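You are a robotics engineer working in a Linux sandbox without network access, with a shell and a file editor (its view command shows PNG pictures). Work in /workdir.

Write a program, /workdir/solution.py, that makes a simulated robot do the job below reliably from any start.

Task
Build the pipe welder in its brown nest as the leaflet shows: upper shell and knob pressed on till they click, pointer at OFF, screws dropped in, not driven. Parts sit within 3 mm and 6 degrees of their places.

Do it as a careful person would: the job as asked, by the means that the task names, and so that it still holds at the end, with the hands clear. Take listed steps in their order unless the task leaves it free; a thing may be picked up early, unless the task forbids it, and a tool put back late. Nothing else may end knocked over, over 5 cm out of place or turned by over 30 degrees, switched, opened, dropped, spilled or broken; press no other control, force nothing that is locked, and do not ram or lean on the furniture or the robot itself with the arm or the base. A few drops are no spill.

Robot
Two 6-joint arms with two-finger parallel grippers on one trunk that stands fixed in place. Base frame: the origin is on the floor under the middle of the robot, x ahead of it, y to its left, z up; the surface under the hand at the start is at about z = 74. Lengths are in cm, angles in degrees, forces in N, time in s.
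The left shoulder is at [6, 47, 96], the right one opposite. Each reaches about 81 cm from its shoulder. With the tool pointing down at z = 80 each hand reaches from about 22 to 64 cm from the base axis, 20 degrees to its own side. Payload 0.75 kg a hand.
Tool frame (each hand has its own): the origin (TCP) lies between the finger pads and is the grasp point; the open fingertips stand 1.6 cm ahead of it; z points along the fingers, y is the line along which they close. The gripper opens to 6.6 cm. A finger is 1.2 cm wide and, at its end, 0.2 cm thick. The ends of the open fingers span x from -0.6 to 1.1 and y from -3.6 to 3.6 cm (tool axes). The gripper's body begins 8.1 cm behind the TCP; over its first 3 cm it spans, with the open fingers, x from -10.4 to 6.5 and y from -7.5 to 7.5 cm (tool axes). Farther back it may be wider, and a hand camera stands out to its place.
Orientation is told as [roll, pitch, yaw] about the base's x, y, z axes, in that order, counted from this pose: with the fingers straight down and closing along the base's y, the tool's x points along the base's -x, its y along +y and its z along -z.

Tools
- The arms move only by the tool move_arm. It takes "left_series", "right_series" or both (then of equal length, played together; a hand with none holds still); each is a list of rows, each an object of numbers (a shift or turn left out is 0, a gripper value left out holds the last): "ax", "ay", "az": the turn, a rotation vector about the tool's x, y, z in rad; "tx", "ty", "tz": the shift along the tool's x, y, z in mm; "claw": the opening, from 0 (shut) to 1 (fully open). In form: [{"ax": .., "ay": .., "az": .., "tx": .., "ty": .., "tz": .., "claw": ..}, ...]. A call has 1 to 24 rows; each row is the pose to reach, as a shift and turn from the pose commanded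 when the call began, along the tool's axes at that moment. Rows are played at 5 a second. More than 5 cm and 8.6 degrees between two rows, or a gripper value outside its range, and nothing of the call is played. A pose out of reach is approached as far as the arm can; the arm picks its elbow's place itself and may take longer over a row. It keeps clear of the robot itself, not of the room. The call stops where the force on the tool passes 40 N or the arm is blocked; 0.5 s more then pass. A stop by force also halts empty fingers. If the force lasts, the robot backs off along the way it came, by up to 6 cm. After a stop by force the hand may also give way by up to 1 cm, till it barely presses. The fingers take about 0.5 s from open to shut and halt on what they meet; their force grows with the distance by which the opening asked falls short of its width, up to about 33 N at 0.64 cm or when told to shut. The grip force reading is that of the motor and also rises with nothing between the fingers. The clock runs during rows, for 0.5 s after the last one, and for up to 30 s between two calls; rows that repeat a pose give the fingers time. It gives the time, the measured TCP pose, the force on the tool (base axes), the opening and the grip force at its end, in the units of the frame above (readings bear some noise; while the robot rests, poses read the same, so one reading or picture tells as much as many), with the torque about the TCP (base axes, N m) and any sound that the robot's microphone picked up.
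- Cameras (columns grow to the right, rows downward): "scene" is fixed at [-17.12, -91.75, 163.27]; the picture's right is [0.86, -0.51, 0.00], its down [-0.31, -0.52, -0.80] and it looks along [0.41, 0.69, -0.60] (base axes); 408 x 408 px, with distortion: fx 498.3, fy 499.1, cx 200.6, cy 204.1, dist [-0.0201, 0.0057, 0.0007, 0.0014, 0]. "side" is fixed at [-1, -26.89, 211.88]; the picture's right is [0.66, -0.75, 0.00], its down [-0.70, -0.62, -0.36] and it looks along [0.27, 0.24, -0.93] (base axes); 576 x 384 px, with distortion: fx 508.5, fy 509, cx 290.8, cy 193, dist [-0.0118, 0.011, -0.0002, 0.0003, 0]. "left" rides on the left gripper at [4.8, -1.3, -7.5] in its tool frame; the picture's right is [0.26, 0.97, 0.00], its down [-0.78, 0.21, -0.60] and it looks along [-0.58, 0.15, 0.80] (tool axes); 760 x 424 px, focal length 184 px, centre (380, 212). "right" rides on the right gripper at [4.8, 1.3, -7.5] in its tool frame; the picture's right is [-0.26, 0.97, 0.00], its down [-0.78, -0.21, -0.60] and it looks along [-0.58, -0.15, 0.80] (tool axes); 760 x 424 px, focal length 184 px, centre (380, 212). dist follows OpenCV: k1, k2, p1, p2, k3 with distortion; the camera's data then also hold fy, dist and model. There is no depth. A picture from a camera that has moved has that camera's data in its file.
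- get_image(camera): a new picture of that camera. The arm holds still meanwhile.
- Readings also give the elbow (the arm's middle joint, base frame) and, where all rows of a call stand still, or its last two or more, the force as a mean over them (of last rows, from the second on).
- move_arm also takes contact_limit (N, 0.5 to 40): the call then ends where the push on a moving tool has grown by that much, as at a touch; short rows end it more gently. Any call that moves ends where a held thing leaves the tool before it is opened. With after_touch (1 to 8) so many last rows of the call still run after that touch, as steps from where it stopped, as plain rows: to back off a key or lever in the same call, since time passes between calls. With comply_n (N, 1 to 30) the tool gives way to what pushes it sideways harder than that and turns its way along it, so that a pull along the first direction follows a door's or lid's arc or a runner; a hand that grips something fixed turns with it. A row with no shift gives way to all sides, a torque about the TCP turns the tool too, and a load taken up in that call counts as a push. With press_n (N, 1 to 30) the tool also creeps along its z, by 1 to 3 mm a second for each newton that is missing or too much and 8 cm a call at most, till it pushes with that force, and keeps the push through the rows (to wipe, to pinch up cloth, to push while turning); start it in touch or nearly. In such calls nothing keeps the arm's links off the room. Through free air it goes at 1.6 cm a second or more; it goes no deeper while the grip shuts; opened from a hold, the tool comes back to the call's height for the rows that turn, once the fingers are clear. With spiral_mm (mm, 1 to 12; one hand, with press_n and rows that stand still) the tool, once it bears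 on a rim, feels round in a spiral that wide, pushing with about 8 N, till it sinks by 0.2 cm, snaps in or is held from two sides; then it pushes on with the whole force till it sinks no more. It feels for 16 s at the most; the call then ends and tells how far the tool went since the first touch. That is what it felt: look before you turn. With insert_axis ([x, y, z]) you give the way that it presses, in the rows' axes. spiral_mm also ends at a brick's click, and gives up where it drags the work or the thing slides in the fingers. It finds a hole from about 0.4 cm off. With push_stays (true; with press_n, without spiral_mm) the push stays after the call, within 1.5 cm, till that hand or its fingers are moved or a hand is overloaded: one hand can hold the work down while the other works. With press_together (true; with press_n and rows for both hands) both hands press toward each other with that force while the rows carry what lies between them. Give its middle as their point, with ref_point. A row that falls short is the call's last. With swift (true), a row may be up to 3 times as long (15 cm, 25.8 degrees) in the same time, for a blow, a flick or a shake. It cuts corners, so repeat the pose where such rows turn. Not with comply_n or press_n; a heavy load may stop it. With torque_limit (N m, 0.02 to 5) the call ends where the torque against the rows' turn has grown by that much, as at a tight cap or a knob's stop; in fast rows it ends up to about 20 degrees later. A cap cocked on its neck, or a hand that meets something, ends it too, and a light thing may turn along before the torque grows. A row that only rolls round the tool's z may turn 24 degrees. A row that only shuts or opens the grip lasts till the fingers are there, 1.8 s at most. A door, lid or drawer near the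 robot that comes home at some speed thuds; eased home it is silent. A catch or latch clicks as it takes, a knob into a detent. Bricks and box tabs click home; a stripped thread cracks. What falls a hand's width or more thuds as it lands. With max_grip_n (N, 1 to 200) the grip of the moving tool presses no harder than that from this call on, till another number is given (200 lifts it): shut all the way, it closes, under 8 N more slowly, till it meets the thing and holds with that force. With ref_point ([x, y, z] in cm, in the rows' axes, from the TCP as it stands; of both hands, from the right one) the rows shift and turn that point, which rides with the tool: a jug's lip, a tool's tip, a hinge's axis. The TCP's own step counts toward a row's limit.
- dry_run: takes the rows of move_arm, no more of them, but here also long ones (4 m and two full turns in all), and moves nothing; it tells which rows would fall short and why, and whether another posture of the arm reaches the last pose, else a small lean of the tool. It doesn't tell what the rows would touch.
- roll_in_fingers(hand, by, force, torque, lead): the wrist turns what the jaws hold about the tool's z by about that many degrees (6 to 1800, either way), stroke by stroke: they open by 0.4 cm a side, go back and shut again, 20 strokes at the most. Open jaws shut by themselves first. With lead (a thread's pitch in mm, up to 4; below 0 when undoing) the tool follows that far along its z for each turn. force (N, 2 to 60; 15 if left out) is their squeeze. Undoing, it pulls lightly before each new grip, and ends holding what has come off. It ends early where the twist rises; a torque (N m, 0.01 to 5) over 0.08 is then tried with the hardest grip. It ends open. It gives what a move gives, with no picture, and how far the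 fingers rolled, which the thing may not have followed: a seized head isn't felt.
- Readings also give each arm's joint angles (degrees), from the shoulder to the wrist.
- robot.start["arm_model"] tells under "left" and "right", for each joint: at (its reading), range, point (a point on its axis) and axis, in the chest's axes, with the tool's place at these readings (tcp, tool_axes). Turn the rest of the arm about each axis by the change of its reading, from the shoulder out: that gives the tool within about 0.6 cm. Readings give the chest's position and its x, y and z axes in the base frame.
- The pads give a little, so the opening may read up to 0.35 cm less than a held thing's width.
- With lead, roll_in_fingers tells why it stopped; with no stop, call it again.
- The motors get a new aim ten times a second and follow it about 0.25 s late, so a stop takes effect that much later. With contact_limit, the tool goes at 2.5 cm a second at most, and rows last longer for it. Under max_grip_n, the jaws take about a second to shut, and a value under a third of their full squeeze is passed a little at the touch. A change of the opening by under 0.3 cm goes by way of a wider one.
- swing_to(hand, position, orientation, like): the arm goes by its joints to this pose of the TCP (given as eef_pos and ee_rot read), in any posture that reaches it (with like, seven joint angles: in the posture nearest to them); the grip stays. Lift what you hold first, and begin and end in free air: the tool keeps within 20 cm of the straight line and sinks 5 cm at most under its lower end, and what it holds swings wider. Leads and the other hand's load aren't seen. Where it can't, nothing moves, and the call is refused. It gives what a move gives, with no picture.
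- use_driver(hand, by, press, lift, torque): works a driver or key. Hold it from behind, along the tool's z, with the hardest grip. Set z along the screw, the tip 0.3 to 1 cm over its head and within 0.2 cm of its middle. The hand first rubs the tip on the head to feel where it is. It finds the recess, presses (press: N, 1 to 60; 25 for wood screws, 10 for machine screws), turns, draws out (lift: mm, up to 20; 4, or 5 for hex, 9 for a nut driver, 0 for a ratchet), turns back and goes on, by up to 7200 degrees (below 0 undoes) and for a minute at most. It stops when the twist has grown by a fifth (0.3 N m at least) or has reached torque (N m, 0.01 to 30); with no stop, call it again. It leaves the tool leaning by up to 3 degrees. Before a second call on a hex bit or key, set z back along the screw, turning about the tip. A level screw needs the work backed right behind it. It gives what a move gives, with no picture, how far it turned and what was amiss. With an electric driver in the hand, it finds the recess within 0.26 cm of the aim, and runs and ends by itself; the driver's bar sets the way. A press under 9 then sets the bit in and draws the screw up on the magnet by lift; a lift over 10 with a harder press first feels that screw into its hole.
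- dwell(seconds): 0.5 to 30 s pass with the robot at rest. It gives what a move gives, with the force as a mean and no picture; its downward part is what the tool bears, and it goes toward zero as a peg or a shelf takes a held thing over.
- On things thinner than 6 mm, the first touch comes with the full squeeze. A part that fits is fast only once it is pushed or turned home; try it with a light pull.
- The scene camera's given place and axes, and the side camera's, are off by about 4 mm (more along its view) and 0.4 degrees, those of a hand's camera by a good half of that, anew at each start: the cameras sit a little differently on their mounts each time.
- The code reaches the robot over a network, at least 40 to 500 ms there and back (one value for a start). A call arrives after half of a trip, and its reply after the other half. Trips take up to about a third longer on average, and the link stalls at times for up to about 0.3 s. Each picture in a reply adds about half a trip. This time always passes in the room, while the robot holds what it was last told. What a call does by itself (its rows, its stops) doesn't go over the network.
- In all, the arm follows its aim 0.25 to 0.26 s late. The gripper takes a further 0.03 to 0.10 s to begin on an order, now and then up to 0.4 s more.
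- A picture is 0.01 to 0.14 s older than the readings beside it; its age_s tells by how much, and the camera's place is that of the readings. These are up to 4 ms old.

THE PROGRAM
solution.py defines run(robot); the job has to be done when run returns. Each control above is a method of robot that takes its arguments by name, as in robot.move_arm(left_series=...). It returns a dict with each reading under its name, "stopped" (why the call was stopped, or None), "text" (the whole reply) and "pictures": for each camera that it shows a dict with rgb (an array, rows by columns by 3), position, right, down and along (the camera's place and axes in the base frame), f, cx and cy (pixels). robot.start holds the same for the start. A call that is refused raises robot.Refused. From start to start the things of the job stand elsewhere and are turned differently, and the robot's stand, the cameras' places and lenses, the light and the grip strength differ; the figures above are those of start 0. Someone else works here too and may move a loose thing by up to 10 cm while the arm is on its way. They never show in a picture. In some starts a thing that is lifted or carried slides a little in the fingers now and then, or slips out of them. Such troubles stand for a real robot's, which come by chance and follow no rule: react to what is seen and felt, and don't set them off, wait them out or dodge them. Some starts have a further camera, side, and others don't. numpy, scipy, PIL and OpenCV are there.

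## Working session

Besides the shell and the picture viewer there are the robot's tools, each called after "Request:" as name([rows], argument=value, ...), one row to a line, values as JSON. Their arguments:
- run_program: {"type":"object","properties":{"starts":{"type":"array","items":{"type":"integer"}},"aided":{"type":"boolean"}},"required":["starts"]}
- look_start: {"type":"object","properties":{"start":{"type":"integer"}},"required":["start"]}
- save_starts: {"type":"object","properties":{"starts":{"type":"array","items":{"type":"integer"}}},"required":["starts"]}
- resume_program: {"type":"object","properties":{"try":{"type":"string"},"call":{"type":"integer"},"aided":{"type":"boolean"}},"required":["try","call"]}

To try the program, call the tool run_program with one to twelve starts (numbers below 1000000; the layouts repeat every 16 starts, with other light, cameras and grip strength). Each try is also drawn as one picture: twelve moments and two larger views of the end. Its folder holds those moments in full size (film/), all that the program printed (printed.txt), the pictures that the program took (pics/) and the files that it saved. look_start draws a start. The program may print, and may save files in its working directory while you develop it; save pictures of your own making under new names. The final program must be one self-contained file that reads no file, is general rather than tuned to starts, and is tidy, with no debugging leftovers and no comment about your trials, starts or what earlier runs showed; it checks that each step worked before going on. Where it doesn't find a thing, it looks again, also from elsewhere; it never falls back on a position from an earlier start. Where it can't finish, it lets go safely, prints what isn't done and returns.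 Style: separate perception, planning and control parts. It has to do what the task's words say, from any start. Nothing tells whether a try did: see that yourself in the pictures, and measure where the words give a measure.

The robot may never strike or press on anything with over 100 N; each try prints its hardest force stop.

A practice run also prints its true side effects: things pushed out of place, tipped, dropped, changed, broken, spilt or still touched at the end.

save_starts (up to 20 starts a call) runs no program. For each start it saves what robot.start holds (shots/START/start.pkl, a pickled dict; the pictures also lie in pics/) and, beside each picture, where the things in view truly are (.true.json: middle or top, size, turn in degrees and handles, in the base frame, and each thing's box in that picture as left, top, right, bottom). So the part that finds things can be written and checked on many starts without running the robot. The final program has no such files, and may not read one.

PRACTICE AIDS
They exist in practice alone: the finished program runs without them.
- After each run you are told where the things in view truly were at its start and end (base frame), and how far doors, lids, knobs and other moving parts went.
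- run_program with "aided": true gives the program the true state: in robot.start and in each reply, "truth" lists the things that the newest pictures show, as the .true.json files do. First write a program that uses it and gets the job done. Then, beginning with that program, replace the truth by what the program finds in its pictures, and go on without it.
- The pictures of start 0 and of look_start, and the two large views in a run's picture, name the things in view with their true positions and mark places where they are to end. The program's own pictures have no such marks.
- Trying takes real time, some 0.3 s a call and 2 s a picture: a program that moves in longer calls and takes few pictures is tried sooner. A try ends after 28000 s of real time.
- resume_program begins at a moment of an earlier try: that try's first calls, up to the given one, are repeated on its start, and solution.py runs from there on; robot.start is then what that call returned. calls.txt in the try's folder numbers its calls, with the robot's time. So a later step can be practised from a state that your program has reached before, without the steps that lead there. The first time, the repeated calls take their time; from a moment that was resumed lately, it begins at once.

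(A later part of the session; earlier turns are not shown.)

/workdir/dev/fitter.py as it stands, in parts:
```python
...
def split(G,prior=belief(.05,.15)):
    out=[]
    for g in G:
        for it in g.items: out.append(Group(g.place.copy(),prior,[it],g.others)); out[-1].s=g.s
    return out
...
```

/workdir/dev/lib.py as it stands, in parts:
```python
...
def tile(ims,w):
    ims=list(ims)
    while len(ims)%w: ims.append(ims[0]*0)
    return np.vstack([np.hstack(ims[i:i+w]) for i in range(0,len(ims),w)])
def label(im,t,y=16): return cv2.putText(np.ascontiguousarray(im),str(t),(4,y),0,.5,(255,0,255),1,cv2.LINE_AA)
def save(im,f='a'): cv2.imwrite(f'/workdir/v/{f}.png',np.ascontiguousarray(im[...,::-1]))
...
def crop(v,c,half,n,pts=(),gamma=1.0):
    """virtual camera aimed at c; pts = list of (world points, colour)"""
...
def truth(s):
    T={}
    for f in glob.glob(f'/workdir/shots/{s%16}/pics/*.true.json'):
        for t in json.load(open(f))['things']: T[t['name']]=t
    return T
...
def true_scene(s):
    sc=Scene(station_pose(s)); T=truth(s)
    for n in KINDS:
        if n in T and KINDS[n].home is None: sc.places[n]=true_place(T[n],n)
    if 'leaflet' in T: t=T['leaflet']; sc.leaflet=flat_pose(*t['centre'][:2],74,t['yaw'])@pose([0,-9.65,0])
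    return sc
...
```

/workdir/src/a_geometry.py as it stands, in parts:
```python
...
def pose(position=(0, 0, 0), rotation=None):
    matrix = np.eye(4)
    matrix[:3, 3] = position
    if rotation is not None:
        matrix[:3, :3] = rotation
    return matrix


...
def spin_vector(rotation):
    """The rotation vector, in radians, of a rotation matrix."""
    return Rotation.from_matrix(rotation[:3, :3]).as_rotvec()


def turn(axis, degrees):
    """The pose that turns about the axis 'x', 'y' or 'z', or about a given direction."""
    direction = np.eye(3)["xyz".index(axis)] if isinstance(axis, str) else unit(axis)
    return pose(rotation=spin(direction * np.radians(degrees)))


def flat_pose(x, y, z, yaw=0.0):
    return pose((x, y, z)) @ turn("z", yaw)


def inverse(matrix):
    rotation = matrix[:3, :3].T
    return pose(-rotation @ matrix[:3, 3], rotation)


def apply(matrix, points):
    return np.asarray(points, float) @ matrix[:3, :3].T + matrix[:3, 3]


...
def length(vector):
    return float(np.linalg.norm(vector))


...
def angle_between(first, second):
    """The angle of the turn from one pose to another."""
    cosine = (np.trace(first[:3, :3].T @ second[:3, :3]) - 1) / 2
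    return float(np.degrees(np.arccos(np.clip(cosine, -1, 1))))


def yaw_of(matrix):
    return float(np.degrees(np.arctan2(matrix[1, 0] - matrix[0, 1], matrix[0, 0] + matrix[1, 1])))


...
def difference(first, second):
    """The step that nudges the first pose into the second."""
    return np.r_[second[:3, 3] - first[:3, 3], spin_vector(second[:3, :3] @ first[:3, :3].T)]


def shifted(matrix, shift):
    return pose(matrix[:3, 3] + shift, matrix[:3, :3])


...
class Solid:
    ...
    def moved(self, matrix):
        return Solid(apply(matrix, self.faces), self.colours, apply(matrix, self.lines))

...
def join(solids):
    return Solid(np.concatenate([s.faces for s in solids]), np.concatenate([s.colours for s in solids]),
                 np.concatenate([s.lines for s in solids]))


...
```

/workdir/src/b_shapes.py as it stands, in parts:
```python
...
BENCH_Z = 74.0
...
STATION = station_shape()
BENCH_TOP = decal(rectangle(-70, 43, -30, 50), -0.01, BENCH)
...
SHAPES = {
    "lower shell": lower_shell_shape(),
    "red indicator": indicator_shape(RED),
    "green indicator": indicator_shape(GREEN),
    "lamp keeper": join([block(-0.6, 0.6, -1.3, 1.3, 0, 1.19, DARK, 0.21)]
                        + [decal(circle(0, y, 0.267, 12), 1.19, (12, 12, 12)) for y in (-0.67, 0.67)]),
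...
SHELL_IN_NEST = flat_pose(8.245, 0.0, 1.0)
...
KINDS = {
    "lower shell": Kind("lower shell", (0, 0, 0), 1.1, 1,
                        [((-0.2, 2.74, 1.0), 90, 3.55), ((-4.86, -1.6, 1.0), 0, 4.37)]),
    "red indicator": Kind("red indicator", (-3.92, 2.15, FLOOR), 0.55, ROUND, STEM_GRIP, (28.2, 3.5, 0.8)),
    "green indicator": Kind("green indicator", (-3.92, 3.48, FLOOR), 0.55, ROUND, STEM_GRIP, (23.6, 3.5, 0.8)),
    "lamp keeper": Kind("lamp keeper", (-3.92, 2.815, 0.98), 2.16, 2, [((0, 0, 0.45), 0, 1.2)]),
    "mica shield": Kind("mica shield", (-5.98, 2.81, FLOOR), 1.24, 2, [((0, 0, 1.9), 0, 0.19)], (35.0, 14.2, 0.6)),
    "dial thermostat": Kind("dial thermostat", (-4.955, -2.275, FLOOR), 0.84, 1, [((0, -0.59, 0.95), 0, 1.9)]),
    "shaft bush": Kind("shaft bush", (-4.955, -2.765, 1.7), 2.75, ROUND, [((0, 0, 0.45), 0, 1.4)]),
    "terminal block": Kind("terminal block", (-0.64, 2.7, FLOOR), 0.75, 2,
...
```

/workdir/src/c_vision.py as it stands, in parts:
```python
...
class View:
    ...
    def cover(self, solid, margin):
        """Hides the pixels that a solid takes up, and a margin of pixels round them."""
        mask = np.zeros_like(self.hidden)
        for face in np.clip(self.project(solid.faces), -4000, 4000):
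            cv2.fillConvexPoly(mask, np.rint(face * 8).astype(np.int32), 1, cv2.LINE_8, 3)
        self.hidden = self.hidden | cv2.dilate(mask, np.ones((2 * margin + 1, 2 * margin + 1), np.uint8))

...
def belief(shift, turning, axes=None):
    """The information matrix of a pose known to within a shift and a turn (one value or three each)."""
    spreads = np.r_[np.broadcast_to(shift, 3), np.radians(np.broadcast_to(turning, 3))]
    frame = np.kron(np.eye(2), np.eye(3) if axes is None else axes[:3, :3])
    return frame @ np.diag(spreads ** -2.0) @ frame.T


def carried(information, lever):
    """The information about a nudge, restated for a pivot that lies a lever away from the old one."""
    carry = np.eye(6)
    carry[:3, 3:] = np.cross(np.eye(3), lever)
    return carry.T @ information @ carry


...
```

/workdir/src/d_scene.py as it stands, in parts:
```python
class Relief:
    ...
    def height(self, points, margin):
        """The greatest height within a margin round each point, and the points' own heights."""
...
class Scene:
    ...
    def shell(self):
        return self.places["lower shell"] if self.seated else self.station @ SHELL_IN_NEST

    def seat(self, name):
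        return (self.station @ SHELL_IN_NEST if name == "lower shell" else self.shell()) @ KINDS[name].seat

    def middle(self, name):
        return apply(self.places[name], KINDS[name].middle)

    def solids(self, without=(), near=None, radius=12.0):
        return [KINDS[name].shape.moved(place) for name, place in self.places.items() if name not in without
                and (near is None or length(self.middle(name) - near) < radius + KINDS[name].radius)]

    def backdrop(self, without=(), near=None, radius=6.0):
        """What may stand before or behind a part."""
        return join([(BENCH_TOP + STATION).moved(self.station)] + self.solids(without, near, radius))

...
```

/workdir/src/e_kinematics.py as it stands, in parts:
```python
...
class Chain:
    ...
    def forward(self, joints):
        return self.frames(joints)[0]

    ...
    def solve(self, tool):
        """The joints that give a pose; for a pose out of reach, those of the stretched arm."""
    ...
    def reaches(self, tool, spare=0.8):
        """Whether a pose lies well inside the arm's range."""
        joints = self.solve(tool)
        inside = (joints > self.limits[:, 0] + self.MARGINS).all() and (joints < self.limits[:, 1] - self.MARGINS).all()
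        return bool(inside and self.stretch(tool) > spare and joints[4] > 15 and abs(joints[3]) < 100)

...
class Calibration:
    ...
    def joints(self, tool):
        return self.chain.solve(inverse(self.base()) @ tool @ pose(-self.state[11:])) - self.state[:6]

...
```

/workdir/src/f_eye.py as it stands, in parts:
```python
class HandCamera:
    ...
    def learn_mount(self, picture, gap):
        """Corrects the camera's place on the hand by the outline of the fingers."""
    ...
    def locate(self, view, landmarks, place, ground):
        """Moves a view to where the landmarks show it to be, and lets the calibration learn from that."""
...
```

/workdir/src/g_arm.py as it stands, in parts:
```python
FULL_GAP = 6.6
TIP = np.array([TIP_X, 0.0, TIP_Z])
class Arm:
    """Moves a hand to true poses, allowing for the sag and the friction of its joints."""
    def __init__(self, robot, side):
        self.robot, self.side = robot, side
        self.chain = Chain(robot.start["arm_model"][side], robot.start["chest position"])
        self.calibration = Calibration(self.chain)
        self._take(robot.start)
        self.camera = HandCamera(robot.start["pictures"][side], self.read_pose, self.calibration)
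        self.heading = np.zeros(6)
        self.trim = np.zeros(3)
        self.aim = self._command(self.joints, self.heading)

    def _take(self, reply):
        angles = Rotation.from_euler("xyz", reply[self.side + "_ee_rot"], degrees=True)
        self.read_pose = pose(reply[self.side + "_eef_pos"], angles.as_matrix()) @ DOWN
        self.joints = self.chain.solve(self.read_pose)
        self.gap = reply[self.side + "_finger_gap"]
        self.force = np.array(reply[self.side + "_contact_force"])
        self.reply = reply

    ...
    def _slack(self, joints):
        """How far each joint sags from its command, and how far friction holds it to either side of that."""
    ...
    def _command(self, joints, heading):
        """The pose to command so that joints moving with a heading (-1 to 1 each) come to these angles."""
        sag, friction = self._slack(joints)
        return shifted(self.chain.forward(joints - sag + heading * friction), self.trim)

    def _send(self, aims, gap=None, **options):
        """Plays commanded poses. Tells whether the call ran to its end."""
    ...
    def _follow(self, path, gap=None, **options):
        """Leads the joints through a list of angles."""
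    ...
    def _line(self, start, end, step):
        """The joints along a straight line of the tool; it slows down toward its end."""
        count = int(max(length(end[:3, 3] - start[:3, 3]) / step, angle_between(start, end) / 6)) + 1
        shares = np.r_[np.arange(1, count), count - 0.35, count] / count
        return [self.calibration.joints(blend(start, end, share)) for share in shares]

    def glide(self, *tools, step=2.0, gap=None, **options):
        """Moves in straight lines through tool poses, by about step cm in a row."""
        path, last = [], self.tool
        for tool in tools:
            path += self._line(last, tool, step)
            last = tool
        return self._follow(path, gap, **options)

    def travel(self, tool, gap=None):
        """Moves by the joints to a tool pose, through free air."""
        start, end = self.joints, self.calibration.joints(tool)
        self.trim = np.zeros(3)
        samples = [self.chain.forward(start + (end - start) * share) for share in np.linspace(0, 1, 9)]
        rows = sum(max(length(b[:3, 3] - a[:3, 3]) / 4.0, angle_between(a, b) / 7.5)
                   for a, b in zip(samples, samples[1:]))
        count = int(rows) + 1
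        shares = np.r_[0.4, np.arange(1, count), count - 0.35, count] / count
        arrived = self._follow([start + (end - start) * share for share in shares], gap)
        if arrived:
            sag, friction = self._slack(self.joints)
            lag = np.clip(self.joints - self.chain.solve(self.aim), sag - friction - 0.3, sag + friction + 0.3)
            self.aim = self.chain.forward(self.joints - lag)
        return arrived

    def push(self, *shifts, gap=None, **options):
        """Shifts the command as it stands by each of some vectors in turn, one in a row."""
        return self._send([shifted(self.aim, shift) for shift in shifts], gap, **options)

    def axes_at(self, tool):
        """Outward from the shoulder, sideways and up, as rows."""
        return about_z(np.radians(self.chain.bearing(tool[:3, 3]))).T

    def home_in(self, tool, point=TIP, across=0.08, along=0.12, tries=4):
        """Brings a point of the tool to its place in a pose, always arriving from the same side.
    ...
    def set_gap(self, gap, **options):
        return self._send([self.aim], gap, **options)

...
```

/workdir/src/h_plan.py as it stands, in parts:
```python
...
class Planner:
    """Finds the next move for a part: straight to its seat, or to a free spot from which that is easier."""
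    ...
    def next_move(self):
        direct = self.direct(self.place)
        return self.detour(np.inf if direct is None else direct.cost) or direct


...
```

```bash
cd /workdir && python - <<'E'
p='src/g_arm.py'; s=open(p).read()
old=s[s.index('    def travel(self'):s.index('    def push(self')]
new='''    def _swing(self, start, end):
        """The joints along the way that turns them all evenly."""
        samples = [self.chain.forward(start + (end - start) * share) for share in np.linspace(0, 1, 9)]
        count = int(sum(max(length(b[:3, 3] - a[:3, 3]) / 4.0, angle_between(a, b) / 7.5)
                        for a, b in zip(samples, samples[1:]))) + 1
        return [start + (end - start) * share for share in np.r_[0.4, np.arange(1, count), count - 0.35, count] / count]

    def travel(self, tool, gap=None, cruise=0.0):
        """Moves through free air to a tool pose, crossing over with the fingertips no lower than a height."""
        if self.aim_lost:
            self.find_aim()
        self.trim = np.zeros(3)
        start = self.tool
        rise, over = (shifted(end, max(0.0, cruise - apply(end, TIP)[2]) * UP) for end in (start, tool))
        path = self._line(start, rise, 2.5)[:-2] + [self.calibration.joints(rise)]
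        path += self._swing(path[-1], self.calibration.joints(over))
        if over[2, 3] > tool[2, 3] + 0.01:
            path += self._line(over, tool, 2.5)
        arrived = self._follow(path, gap)
        if arrived:
            sag, friction = self._slack(self.joints)
            lag = np.clip(self.joints - self.chain.solve(self.aim), sag - friction - 0.3, sag + friction + 0.3)
            self.aim = self.chain.forward(self.joints - lag)
        return arrived

    def find_aim(self):
        """Gives the arm a known command again. The hand has to be in free air."""
        aim = self._command(self.joints, np.zeros(6))
        angles = Rotation.from_matrix((aim @ DOWN)[:3, :3]).as_euler("xyz", degrees=True)
        self._take(self.robot.swing_to(hand=self.side, position=aim[:3, 3].tolist(), orientation=angles.tolist(),
                                       like=self.reply[self.side + "_joint angles"]))
        self.aim, self.aim_lost = aim, False

    def feel(self, direction, force, rows=3, **options):
        """Lets the robot press along a direction by itself."""
        before, axis = self.read_pose, self.aim[:3, :3].T @ direction
        self._take(self.robot.move_arm(**{self.side + "_series": [{}] * rows}, press_n=force,
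                                       insert_axis=axis.tolist(), **options))
        self.aim = shifted(self.aim, self.read_pose[:3, 3] - before[:3, 3])
        self.aim_lost = True

'''
s=s.replace(old,new)
s=s.replace('''        self.aim = self._command(self.joints, self.heading)

''','''        self.aim, self.aim_lost = self._command(self.joints, self.heading), False

''')
open(p,'w').write(s)
p='src/b_shapes.py'; s=open(p).read()
s=s.replace('''0.84, 1, [((0, -0.59, 0.95), 0, 1.9)]),''','''0.84, 1, [((0, -0.59, 0.95), 0, 1.9)]
                            + [((0, -0.49, 2.6), yaw, 0.6) for yaw in (0, 45, 90, 135)]),''')
open(p,'w').write(s)
E
cat > src/i_work.py <<'E'
# ======================================================================================
# The job
# ======================================================================================

CRUISE = BENCH_Z + 8.0
PARKED = {"left": flat_pose(28, 45, 100, -5) @ DOWN, "right": flat_pose(28, -45, 100, 5) @ DOWN}


class Worker:
    """Looks at the parts, picks them up and sets them in."""

    def __init__(self, robot):
        self.robot = robot
        self.arms = [Arm(robot, side) for side in ("left", "right")]
        self.scene = None
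        self.active = None

    def use(self, arm):
        """Parks the other arm."""
        for other in self.arms:
            if other is not arm and self.active is not arm and length((other.tool - PARKED[other.side])[:3, 3]) > 4:
                other.travel(PARKED[other.side], cruise=CRUISE + 3)
        self.active = arm

    def look(self, arm, held=None, ignore=()):
        """A view from a hand's camera, placed by the station. held: the name and the pose of what it holds."""
        picture, view = arm.look()
        if held is None and arm.camera.mount_views < 4 and arm.gap > 1:
            arm.camera.learn_mount(picture, arm.gap)
            view = arm.camera.view(picture, arm.gap)
        bare = view.hidden
        if held is not None:
            view.cover(KINDS[held[0]].shape.moved(view.tool @ held[1]), 5)
        scene = self.scene
        others = join([BENCH_TOP.moved(scene.station)] + scene.solids(ignore + ((held[0],) if held else ())))
        fit = arm.camera.locate(view, STATION, scene.station, others)
        view.bare = bare
        note("look", arm.side, "%.2f" % fit.support, fit.count, difference(arm.calibration.tool(view.joints), view.tool))
        return view

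    def aim_camera(self, arm, point, distance, spun=0.0):
        """A tool pose from which the camera has a point in plain view."""
        bearing = arm.chain.bearing(point)
        for lean in range(0, 60, 3):
            tool = turn("z", bearing) @ turn("y", -lean) @ turn("z", spun) @ DOWN
            tool = shifted(tool, point - apply(tool, [4.8 - 0.14 * distance, 0, -7.5 + distance]))
            if arm.chain.reaches(tool, 2):
                break
        return tool

    def find_resting(self, name, view, doubt):
        """Refines the pose of a part that stands somewhere."""
        kind, place = KINDS[name], self.scene.places[name]
        others = self.scene.backdrop([name], self.scene.middle(name))
        prior = belief([doubt, doubt, 0.04], [0.7, 0.7, 10 * doubt + 0.5])
        reach = int(np.clip(doubt * 25, 3, 12))
        fit = Fit(view, kind.shape, place, prior, others, (reach, max(3, reach // 2), 3, 2), 2.0 if kind.radius < 4 else 3.0)
        note("rest", name, "%.2f" % fit.support, fit.count, difference(place, fit.place), view=view, fit=fit)
        return fit

    def find_held(self, name, view, held, doubt=1.0):
        """The pose in the tool's frame of the part that the hand holds."""
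        kind = KINDS[name]
        hidden, view.hidden = view.hidden, view.bare
        pivot = apply(view.tool, TIP)
        start = view.tool @ held
        prior = carried(belief(np.array([0.12, 0.03, 0.12]) * doubt, np.array([1.5, 3, 1.5]) * doubt, view.tool),
                        start[:3, 3] - pivot)
        fit = Fit(view, kind.shape, start, prior, None, (6, 4, 3, 2), 2.0 if kind.radius < 4 else 3.0)
        view.hidden = hidden
        found = inverse(view.tool) @ fit.place
        note("held", name, "%.2f" % fit.support, fit.count, difference(held, found), view=view, fit=fit)
        return found, fit

    def find_shell(self, view):
        scene = self.scene
        others = scene.backdrop(["lower shell"], scene.middle("lower shell"))
        fit = Fit(view, SHAPES["lower shell"], scene.shell(), belief([0.08, 0.08, 0.04], [0.15, 0.15, 0.5]), others, (4, 3, 2))
        note("shell", "%.2f" % fit.support, fit.count, difference(scene.station @ SHELL_IN_NEST, fit.place), view=view, fit=fit)
        if fit.support > 0.3:
            scene.places["lower shell"] = fit.place

    def pick(self, name, move):
        """Takes a part up. Returns its pose in the tool's frame, or None."""
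        arm, grasp, scene, kind = move.arm, move.grasp, self.scene, KINDS[name]
        self.use(arm)
        scene.places[name] = move.start
        gap = min(grasp.width + OPENING, FULL_GAP)
        tool = move.start @ grasp.hand
        rise = kind.high[2] - apply(grasp.hand, TIP)[2] + 0.8
        arm.travel(shifted(tool, rise * UP), max(gap, 2.5), CRUISE)
        view = self.look(arm)
        fit = self.find_resting(name, view, 0.3)
        scene.places[name] = place = fit.place
        tool = arm.tool @ inverse(view.tool) @ place @ grasp.hand
        arm.set_gap(gap)
        miss = arm.home_in(tool, across=0.12, along=0.15, tries=3)
        held = inverse(arm.tool) @ tool @ inverse(grasp.hand)
        arm.set_gap(0)
        note("grip", name, miss, arm.gap, arm.reply[arm.side + "_grip_force"])
        expected = inverse(grasp.hand)
        held = shifted(expected, (apply(held, apply(grasp.hand, TIP)) - TIP) * [1, 0, 1])
        arm.push(*[UP * z for z in (0.3, 0.7, 1.2, 2.0)])
        arm.glide(shifted(arm.tool, 2.0 * UP))
        if arm.gap < grasp.width - 0.45:
            return None
        view = self.look(arm, (name, held))
        return self.find_held(name, view, held)[0]

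    def carry(self, name, move, held, height):
        """Brings a held part over its goal. Returns the tool's pose at the goal and the part's in the tool."""
        arm, scene, kind = move.arm, self.scene, KINDS[name]
        twist = inverse(scene.seat(name)) @ move.goal
        tool = move.goal @ inverse(held)
        hang = apply(tool, TIP)[2] - move.goal[2, 3]
        arm.travel(shifted(tool, height * UP), None, CRUISE + hang)
        view = self.look(arm, (name, held))
        held, fit = self.find_held(name, view, held, 0.5)
        goal = move.goal
        if move.to_seat and scene.seated:
            self.find_shell(view)
            goal = scene.seat(name) @ twist
        return arm.tool @ inverse(view.tool) @ goal @ inverse(held), held

    def set_down(self, name, move, held):
        arm = move.arm
        tool, held = self.carry(name, move, held, 1.5)
        arm.glide(shifted(tool, 0.5 * UP), step=0.6)
        arm.push(*[-UP * z for z in np.arange(0.15, 0.8, 0.15)])
        place = arm.tool @ held
        self.let_go(arm, move.grasp, OPENING, KINDS[name].high[2])
        self.scene.places[name] = flat_pose(place[0, 3], place[1, 3], move.goal[2, 3], yaw_of(place))

    def let_go(self, arm, grasp, opening, rise):
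        arm.set_gap(min(grasp.width + opening, FULL_GAP))
        arm.push(*[UP * z for z in np.arange(0.4, rise + 1.2, 0.4)])
E
cat >> dev/lib.py <<'E'
LOG={'f':None,'n':0,'robot':None,'pics':True}
def _fmt(a):
    if isinstance(a,np.ndarray):
        if a.shape==(6,): return '[%s|%s]'%(' '.join('%.1f'%(10*x) for x in a[:3]),' '.join('%.1f'%np.degrees(x) for x in a[3:]))
        return '['+' '.join('%.2f'%x for x in a.ravel())+']'
    return '%.2f'%a if isinstance(a,float) else str(a)
def note(*a,view=None,fit=None):
    if LOG['f'] is None: LOG['f']=open('log.txt','w')
    tag=''
    if fit is not None and fit.count and LOG['pics']:
        LOG['n']+=1; tag='#%d'%LOG['n']; p=apply(fit.place,fit.outline.points); c=(p.min(0)+p.max(0))/2
        im=crop(view,c,max(2.2,length(p.max(0)-p.min(0))*.6),360,[(p[fit.weights<.4],(255,0,0)),(p[fit.weights>=.4],(0,255,255))],.8)
        os.makedirs('fits',exist_ok=True); cv2.imwrite('fits/%03d.jpg'%LOG['n'],label(im,tag+' '+' '.join(map(_fmt,a[:3])))[...,::-1])
    print('%d c%d'%(LOG.get('clock',0),LOG.get('calls',0)),*map(_fmt,a),tag,file=LOG['f'],flush=True)
class Spy:
    """robot wrapper that keeps the clock and the truth"""
    def __init__(s,r): s.r=r; s.start=r.start; s.Refused=r.Refused; s.truth={}
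    def __getattr__(s,k):
        f=getattr(s.r,k)
        def g(*a,**kw):
            o=f(*a,**kw); LOG['calls']=LOG.get('calls',0)+1; LOG['clock']=o.get('clock',LOG.get('clock',0))
            if o.get('truth'):
                t=o['truth']; s.truth={x['name']:x for x in (t['things'] if isinstance(t,dict) else t)}
            if o.get('stopped'): note('STOPPED',o['stopped'])
            return o
        return g
def said(arm): return ' / '.join(l for l in arm.reply['text'].split('\n') if not l.startswith(('left_','right_','clock','chest')))
def dev_start(robot):
    s=int(os.getcwd().split('start')[-1]); R=Spy(robot); w=Worker(R); w.scene=true_scene(s)
    for a in w.arms:
        note('mount',a.camera.learn_mount(robot.start['pictures'][a.side],a.gap)); w.use(a)
        x=-6 if a.side=='left' else 10
        for (px,py),d,sp,g in (((x,0),25,0,6.6),((x,-2),20,50,4),((x*2,0),17,-50,2.5),((x,2),16,100 if a.side=='left' else -100,1.5)):
            a.travel(w.aim_camera(a,apply(w.scene.station,[px,py,1]),d,sp),g); w.look(a)
    return s,R,w
E
cat > solution.py <<'E'
import sys; sys.path.insert(0,'/workdir/dev')
from lib import *
def run(robot):
    s,R,w=dev_start(robot); sc=w.scene
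    for n in list(KINDS)[:4]:
        k=KINDS[n]
        for t in range(3):
            m=Planner(sc,w.arms,n).next_move(); a=m.arm; note('PLAN',n,a.side,m.grasp.rank,m.grasp.lean,m.to_seat)
            held=w.pick(n,m)
            if held is None: note('LOST'); return
            if m.to_seat: break
            w.set_down(n,m,held)
        tool,held=w.carry(n,m,held,k.entry+1.5); foot=held[:3,3]
        miss=a.home_in(shifted(tool,(k.entry+.25)*UP),foot); left=lambda: (apply(a.tool,foot)-apply(tool,foot))
        note('hover',miss,a.force)
        a.push(*[-UP*z for z in (.1,.2,.3,.4,.5,.6)]); note('push',left(),a.force)
        a.feel(-UP,6,spiral_mm=3); note('spiral',left(),a.force,said(a))
        v=w.look(a,(n,held)); w.find_held(n,v,held)
        w.let_go(a,m.grasp,LETTING_GO,k.high[2]-apply(m.grasp.hand,TIP)[2]); note('up',left())
        sc.places[n]=m.goal; sc.seated.append(n); a.set_gap(3)
        v=w.look(a); f=w.find_resting(n,v,.15); t=R.truth.get(n); note('TRUTH',t and (t['centre'],t['yaw'],t['tilt'],t['foot_top_z']),m.goal[:3,3])
        if n=='lower shell': sc.places[n]=f.place
    a.travel(PARKED[a.side],cruise=CRUISE)
E
```

```text
(no output)
```

Request:
run_program(starts=[4,8], aided=true)

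```text
start 4: the program ran to its end; ended at 266 s after 129 calls; force stops 0; side effects: pw shell is still touched; picture: runs/015_start4/film.png
truly, at the start (base frame, cm): lower shell middle [34.2, 28.7, 74.9], turned -173.0 degrees; heater unit middle [54.2, 30.2, 76.1], turned -12.0 degrees; lamp keeper middle [32.3, -11.8, 74.6], turned 73.0 degrees; shaft bush middle [52.3, -36.7, 75.2], turned -106.0 degrees; dial thermostat middle [54.1, -29.6, 76.7], turned 165.0 degrees; terminal block middle [54.1, -21.4, 75.0], turned -92.0 degrees; blue capacitor middle [66.3, -30.9, 75.0], turned -29.0 degrees; rocker switch middle [75.3, -32.5, 74.8], turned -171.0 degrees; mains inlet middle [43.3, -31.0, 74.8], turned 84.0 degrees; mica shield middle [58.4, -38.0, 76.0], turned -90.0 degrees; upper shell middle [34.1, -30.9, 74.9], turned -89.0 degrees; pointer knob middle [41.1, -42.7, 74.8], turned -174.0 degrees
truly, at the end (base frame, cm): lower shell middle [27.2, -47.8, 100.0], turned 5.0 degrees; heater unit middle [54.2, 30.2, 76.1], turned -12.0 degrees; red indicator middle [47.7, -31.2, 76.2], turned -84.0 degrees; lamp keeper middle [32.4, -11.7, 74.6], turned 73.0 degrees; shaft bush middle [52.3, -36.7, 75.2], turned -106.0 degrees; dial thermostat middle [55.0, -29.3, 76.7], turned 159.0 degrees; terminal block middle [54.1, -21.4, 75.0], turned -92.0 degrees; blue capacitor middle [66.3, -30.9, 75.0], turned -29.0 degrees; rocker switch middle [75.3, -32.5, 74.8], turned -171.0 degrees; mains inlet middle [43.5, -30.9, 74.8], turned 82.0 degrees; mica shield middle [58.4, -38.0, 76.0], turned -90.0 degrees; shell screw middle [57.7, 4.0, 75.7], turned -90.0 degrees; shell screw middle [57.7, 0.5, 75.7], turned -90.0 degrees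; shell screw middle [57.7, -3.0, 75.7], turned -90.0 degrees; upper shell middle [34.1, -30.9, 74.9], turned -89.0 degrees; pointer knob middle [41.1, -42.7, 74.8], turned -174.0 degrees

start 8: the program ran to its end; ended at 81 s after 44 calls; force stops 0; side effects: none; picture: runs/015_start8/film.png
truly, at the start (base frame, cm): lower shell middle [30.8, 32.6, 74.9], turned 174.0 degrees; heater unit middle [36.4, 15.2, 75.9], turned 8.0 degrees; green indicator middle [42.7, -36.6, 76.2], turned -90.0 degrees; red indicator middle [42.7, -41.2, 76.2], turned -90.0 degrees; lamp keeper middle [25.5, -29.7, 74.6], turned -149.0 degrees; shaft bush middle [63.3, -46.6, 74.6], turned -110.0 degrees; dial thermostat middle [38.3, -51.1, 76.4], turned 112.0 degrees; terminal block middle [61.8, -31.3, 75.0], turned 74.0 degrees; blue capacitor middle [52.2, -26.8, 75.0], turned 19.0 degrees; rocker switch middle [57.4, -36.9, 75.1], turned -45.0 degrees; mains inlet middle [25.4, -20.0, 74.8], turned 70.0 degrees; mica shield middle [53.4, -48.0, 76.0], turned -90.0 degrees; upper shell middle [29.2, -43.3, 74.9], turned -89.0 degrees; pointer knob middle [47.4, -52.7, 75.4], turned -164.0 degrees; leaflet middle [69.6, -5.0, 87.3], turned -80.0 degrees; black test plug middle [47.1, -65.0, 74.6], turned -90.0 degrees
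truly, at the end (base frame, cm): lower shell middle [24.2, 6.8, 74.9], turned 90.0 degrees; heater unit middle [36.4, 15.2, 75.9], turned 8.0 degrees; green indicator middle [42.7, -36.6, 76.2], turned -90.0 degrees; red indicator middle [42.7, -41.2, 76.2], turned -90.0 degrees; lamp keeper middle [25.5, -29.7, 74.6], turned -149.0 degrees; shaft bush middle [63.3, -46.6, 74.6], turned -110.0 degrees; dial thermostat middle [38.3, -51.1, 76.4], turned 112.0 degrees; terminal block middle [61.8, -31.3, 75.0], turned 74.0 degrees; blue capacitor middle [52.2, -26.8, 75.0], turned 19.0 degrees; rocker switch middle [57.4, -36.9, 75.1], turned -45.0 degrees; mains inlet middle [25.4, -20.0, 74.8], turned 70.0 degrees; mica shield middle [53.4, -48.0, 76.0], turned -90.0 degrees; shell screw middle [52.7, -6.0, 75.7], turned -90.0 degrees; upper shell middle [29.2, -43.3, 74.9], turned -89.0 degrees; pointer knob middle [47.4, -52.7, 75.4], turned -164.0 degrees
```

```bash
cd /workdir; cut -c1-330 runs/015_start4/log.txt | head -60; echo; tail -n +11 runs/015_start8/log.txt | cut -c1-300
cat > dev/fits.py <<'E'
from lib import *
# fits.py run_start n1 n2 ...  (or several run:n)
ims=[];r=None
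for a in sys.argv[1:]:
    if '_' in a: r=a.replace('_','_start'); continue
    for n in (range(int(a.split('-')[0]),int(a.split('-')[1])+1) if '-' in a else [int(a)]):
        f='/workdir/runs/%s/fits/%03d.jpg'%(r,n)
        if os.path.exists(f): ims.append(label(cv2.imread(f)[...,::-1],r,350))
save(tile(ims,min(5,len(ims))))
E
cd dev; python fits.py 015_4 1-6 015_8 1-4
```

```text
0 c0 mount 0.26 
5 c3 look left 0.76 407 [-0.7 0.2 -0.2|-0.0 -0.2 -0.0] 
9 c5 look left 0.73 592 [-0.2 -0.4 -0.1|-0.0 -0.1 -0.0] 
13 c7 look left 0.46 578 [0.2 -0.2 0.4|-0.0 -0.1 -0.0] 
18 c9 look left 0.69 562 [0.3 -0.0 0.2|-0.0 -0.1 0.0] 
18 c9 mount 0.41 
26 c12 look right 0.61 453 [-1.1 -0.2 -0.3|0.0 -0.3 0.0] 
30 c14 look right 0.70 416 [-0.5 -0.0 -0.1|0.0 -0.1 0.0] 
34 c16 look right 0.75 581 [-0.0 -0.0 -0.1|-0.0 -0.1 0.0] 
37 c18 look right 0.73 531 [-0.1 0.2 -0.1|-0.0 -0.1 0.0] 
37 c18 PLAN lower shell left 0 0 False 
48 c21 look left 0.63 157 [-0.5 0.2 0.5|-0.0 -0.0 -0.0] 
48 c21 rest lower shell 0.60 1171 [0.4 -0.2 0.3|-0.1 0.0 -0.1] #1
52 c24 grip lower shell [-0.07 -0.09 0.12] 3.50 27.50 
55 c27 look left 0.75 331 [-0.4 0.2 0.4|-0.0 -0.0 0.0] 
55 c27 held lower shell 0.56 1176 [0.2 -0.1 -0.1|-0.4 -0.0 0.1] #2
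60 c29 look left 0.53 547 [0.1 -0.0 0.4|-0.0 -0.1 -0.0] 
60 c29 held lower shell 0.54 1189 [-0.0 -0.0 -0.0|-0.1 0.1 0.0] #3
67 c33 PLAN lower shell right 0 0 True 
77 c36 look right 0.83 450 [-0.1 0.1 -0.0|0.0 -0.0 0.0] 
77 c36 rest lower shell 0.61 1614 [1.0 -2.6 -0.3|-0.0 -0.2 0.1] #4
85 c41 grip lower shell [-0.03 0.12 0.02] 3.50 27.90 
87 c44 look right 0.81 452 [-0.0 -0.0 0.2|0.0 -0.0 0.0] 
87 c44 held lower shell 0.59 1820 [0.2 0.1 0.2|-0.2 0.8 0.2] #5
95 c47 look right 0.75 397 [0.0 0.1 -0.1|-0.0 -0.0 0.0] 
95 c47 held lower shell 0.61 1824 [-0.0 -0.0 -0.0|0.1 -0.1 -0.0] #6
101 c50 hover [0.01 -0.03 -0.10] [1.40 1.80 0.90] 
103 c51 push [0.01 0.03 0.72] [0.90 0.20 1.10] 
121 c52 spiral [0.03 -0.04 -0.16] [3.00 2.90 10.40] right joints allow a turn about the tool's z of: [50.0, -300.0] / the right tool went since the first touch: [-0.04, -0.13, -0.15] 
121 c53 look right 0.68 528 [0.0 0.3 0.0|-0.0 -0.0 0.0] 
121 c53 held lower shell 0.61 1854 [-0.2 -0.2 -1.7|0.8 -0.5 -0.2] #7
124 c55 up [-0.27 -0.93 -0.51] 
125 c57 look right 0.66 542 [0.1 0.2 0.1|-0.0 -0.0 0.0] 
125 c57 rest lower shell 0.52 1809 [-0.1 -0.6 2.1|1.4 -1.4 -0.6] #8
125 c57 TRUTH ([44.2, -11.3, 76.2], -91.0, 2, [74.9, 77.4]) [44.20 -11.24 75.00] 
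125 c57 PLAN red indicator right 0 0 True 
132 c60 look right 0.61 590 [-0.1 -0.0 -0.1|-0.0 -0.0 0.0] 
132 c60 rest red indicator 0.06 41 [2.4 0.3 0.0|-0.0 0.1 -0.0] #9
139 c65 grip red indicator [0.10 -0.05 -0.09] 3.50 27.10 
142 c68 look right 0.63 533 [0.2 0.1 0.1|-0.0 -0.0 0.0] 
142 c68 held red indicator 0.09 57 [0.1 0.0 -0.0|-0.0 0.1 0.0] #10
146 c70 look right 0.50 596 [-0.3 -0.1 0.3|-0.0 0.0 0.0] 
146 c70 held red indicator 0.15 56 [0.0 0.0 0.0|-0.0 -0.0 -0.0] #11
146 c70 shell 0.07 1524 [0.1 -0.9 2.1|1.4 -1.4 -0.6] #12
150 c72 hover [-0.06 0.02 0.05] [1.00 0.80 2.30] 
151 c73 push [0.04 -0.06 0.18] [-2.90 -3.00 4.30] 
156 c74 STOPPED stopped in row 3 (right hand): it sank and bears again, or is held from two sides; the commanded pose is now the measured one 
156 c74 spiral [0.11 0.23 -1.67] [4.30 3.70 2.30] right joints allow a turn about the tool's z of: [180.0, -160.0] / the right tool went since the first touch: [-0.02, 0.12, -0.61] / stopped in row 3 (right hand): it sank and bears again, or is held from two sides; the commanded pose is now the measured one 
156 c75 look right 0.64 552 [-0.1 -0.2 0.2|-0.0 0.0 -0.0] 
156 c75 held red indicator 0.13 53 [-0.0 -0.0 -0.0|0.1 0.2 -0.0] #13
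159 c77 up [-0.44 -0.22 -1.32] 
160 c79 look right 0.60 567 [-0.1 -0.4 0.5|-0.0 0.0 -0.0] 
160 c79 rest red indicator 0.17 60 [0.6 -0.6 0.0|0.0 0.0 0.0] #14
160 c79 TRUTH ([47.7, -31.2, 76.2], -84.0, 0, [74.8, 77.7]) [46.37 -7.41 75.61] 
160 c79 PLAN green indicator right 0 0 True 
165 c82 look right 0.50 719 [0.1 0.1 -0.1|-0.0 -0.0 0.0] 
165 c82 rest green indicator 0.02 39 [0.5 0.4 0.0|-0.0 0.0 -0.0] #15
172 c87 grip green indicator [-0.14 0.10 -0.07] 3.46 26.00 
175 c90 look right 0.57 718 [0.0 -0.0 0.0|-0.0 -0.0 0.0] 
175 c90 held green indicator 0.18 58 [-0.1 -0.0 -0.1|0.0 -0.0 -0.0] #16

36 c18 PLAN lower shell left 0 0 False 
44 c21 look left 0.49 46 [0.0 0.0 0.0|0.0 0.0 0.0] 
44 c21 rest lower shell 0.47 1215 [-2.9 0.3 0.8|-0.6 0.1 0.3] #1
50 c25 grip lower shell [0.03 -0.07 0.05] 3.50 32.70 
52 c28 look left 0.59 60 [0.0 0.0 0.0|0.0 0.0 0.0] 
52 c28 held lower shell 0.46 1188 [-0.6 -0.1 -0.7|-0.6 0.0 0.2] #2
57 c30 look left 0.63 284 [-0.0 -0.0 0.1|-0.0 -0.0 -0.0] 
57 c30 held lower shell 0.40 1193 [-0.0 -0.0 0.1|-0.0 0.1 0.0] #3
62 c34 PLAN lower shell right 0 0 True 
71 c36 STOPPED stopped in row 22 (right hand): the arm was blocked (arm near the robot's body); the commanded pose is now the measured one 
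71 c37 look right 0.58 396 [0.2 -0.0 -0.2|-0.1 0.0 0.0] 
71 c37 rest lower shell 0.50 1197 [-0.5 -0.4 0.5|-0.4 0.0 0.1] #4
77 c42 grip lower shell [-0.22 0.31 -5.67] 0.00 25.50 
80 c44 LOST 
```

View /workdir/v/a.png

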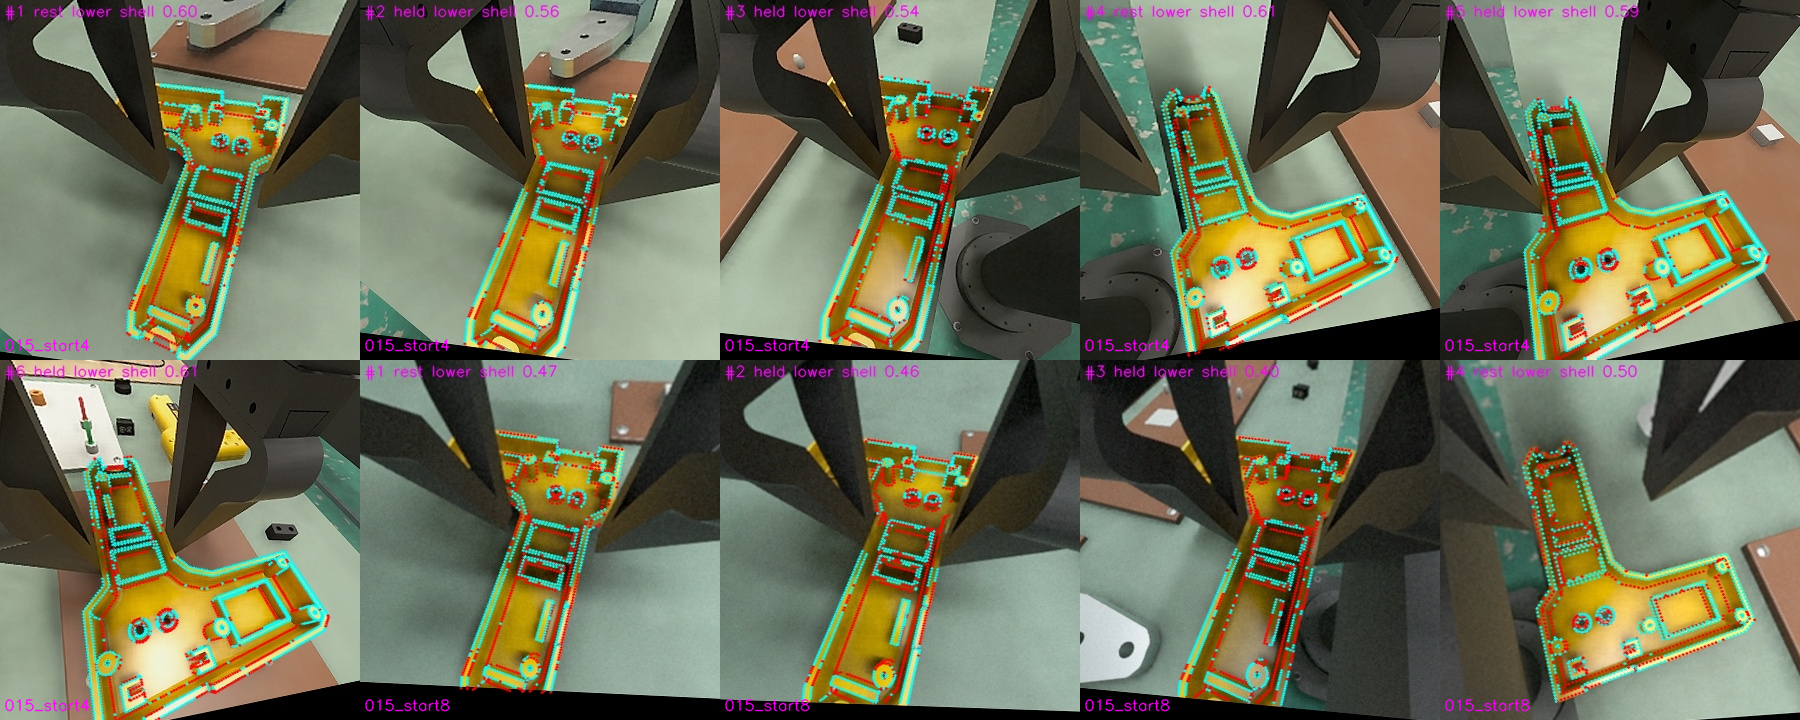

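View /workdir/runs/015_start8/film.png

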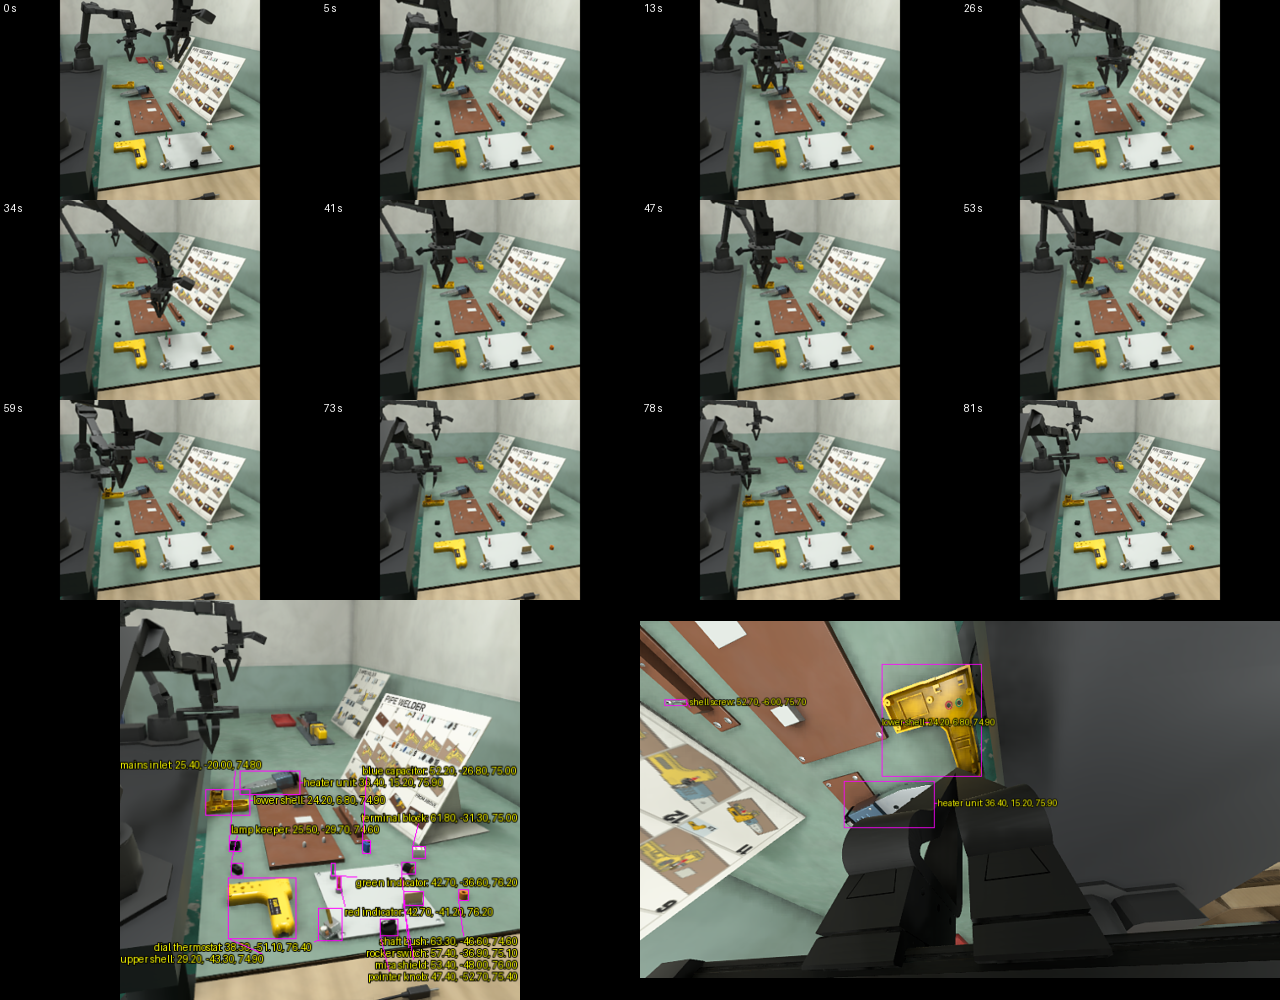

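```bash
cd /workdir && tail -n 12 runs/015_start8/calls.txt | cut -c1-250; sed -n 50,56p runs/015_start4/calls.txt | cut -c1-300
```

```text
33 60.8 s move_arm
34 62.7 s move_arm
35 66.8 s move_arm
36 71.6 s move_arm
37 71.7 s get_image
38 72.6 s move_arm
39 73.8 s move_arm
40 74.9 s move_arm
41 76.9 s move_arm
42 77.9 s move_arm
43 79.3 s move_arm
44 80.7 s move_arm
50 101.5 s move_arm
51 103.3 s move_arm
52 121.1 s move_arm
53 121.2 s get_image
54 122.7 s move_arm
55 124.3 s move_arm
56 125.7 s move_arm
```

```bash
cd /workdir && cat > solution.py <<'E'
import sys; sys.path.insert(0,'/workdir/dev')
from lib import *
def rowto(a,T):
    st=inverse(a.aim)@T; return dict(zip(("tx","ty","tz","ax","ay","az"),np.r_[10*st[:3,3],spin_vector(st)].tolist()))
def run(robot):
    s=int(os.getcwd().split('start')[-1]); R=Spy(robot); w=Worker(R); sc=true_scene(s); a=w.arms[1]; w.use(a); rng=np.random.default_rng(s)
    if s==4:
      for y in (8,-12,-30):
        for yaw in (0,90,180):
            a.travel(pose([34,y,84])@turn('z',yaw)@DOWN); a.find_aim()
            xs=np.arange(32,15,-1.); r=robot.dry_run(right_series=[rowto(a,pose([x,y,76])@turn('z',yaw)@DOWN) for x in xs]); note('dry',y,yaw,r['text'][:420].replace('\n',' / '))
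    for k in range(3):
        T=pose(apply(sc.station,[(3,12,16)[k],-3,8]))@turn('z',rng.uniform(-60,120))@DOWN
        a.travel(shifted(T,2*UP),0); a.home_in(T,tries=1); B=a.axes_at(T); p0=apply(a.tool,TIP); base=a.aim
        wrist=apply(base,[0,0,-20])
        for name,axis,seq in (('rad',-B[1],(.5,1,1.5,2,2.5,3,2.5,2,1.5,1,.5,0,-.5,-1,0)),('tan',B[0],(.5,1,1.5,2,2.5,3,2.5,2,1.5,1,.5,0,-.5,-1,0))):
            o=[]
            for mm in seq:
                A=pose(wrist)@turn(axis,np.degrees(mm/200))@pose(-wrist)@base
                a._send([A@turn('z',1.5),A] if k!=1 else [A,A]); o.append('%.1f:%s'%(mm,_f(B@(apply(a.tool,TIP)-p0)*10)))
            note(k,name,*o)
    T=pose(apply(sc.station,[14,-4,3.6]))@DOWN
    for mode in ({},{'spiral_mm':3}):
        a.travel(shifted(T,3*UP),0); a.home_in(T,tries=1); B=a.axes_at(T); p0=a.read_pose[:3,3]; st=lambda t: note(t,B@(a.read_pose[:3,3]-p0),B@(a.aim[:3,3]-p0),a.force)
        st('hover'); a.feel(-UP,6,**mode); st('felt'); note(said(a)); a.push(UP*0); st('still'); a.push(UP*0); st('still')
        a.push(UP*1,UP*2,UP*3,UP*4); st('up'); note('lag',a.joints-a.chain.solve(a.aim),*a._slack(a.joints)); t=LOG['clock']; a.find_aim(); st('found'); note('lag',(a.joints-a.chain.solve(a.aim)).reshape(2,3),said(a))
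def _f(v): return '(%.1f %.1f %.1f)'%tuple(v)
E
sed -i 's/note(.lag.,a.joints-a.chain.solve(a.aim),\*a._slack(a.joints))/note("lag",(a.joints-a.chain.solve(a.aim)).reshape(2,3),np.array(a._slack(a.joints)))/' solution.py
```

```text
(no output)
```

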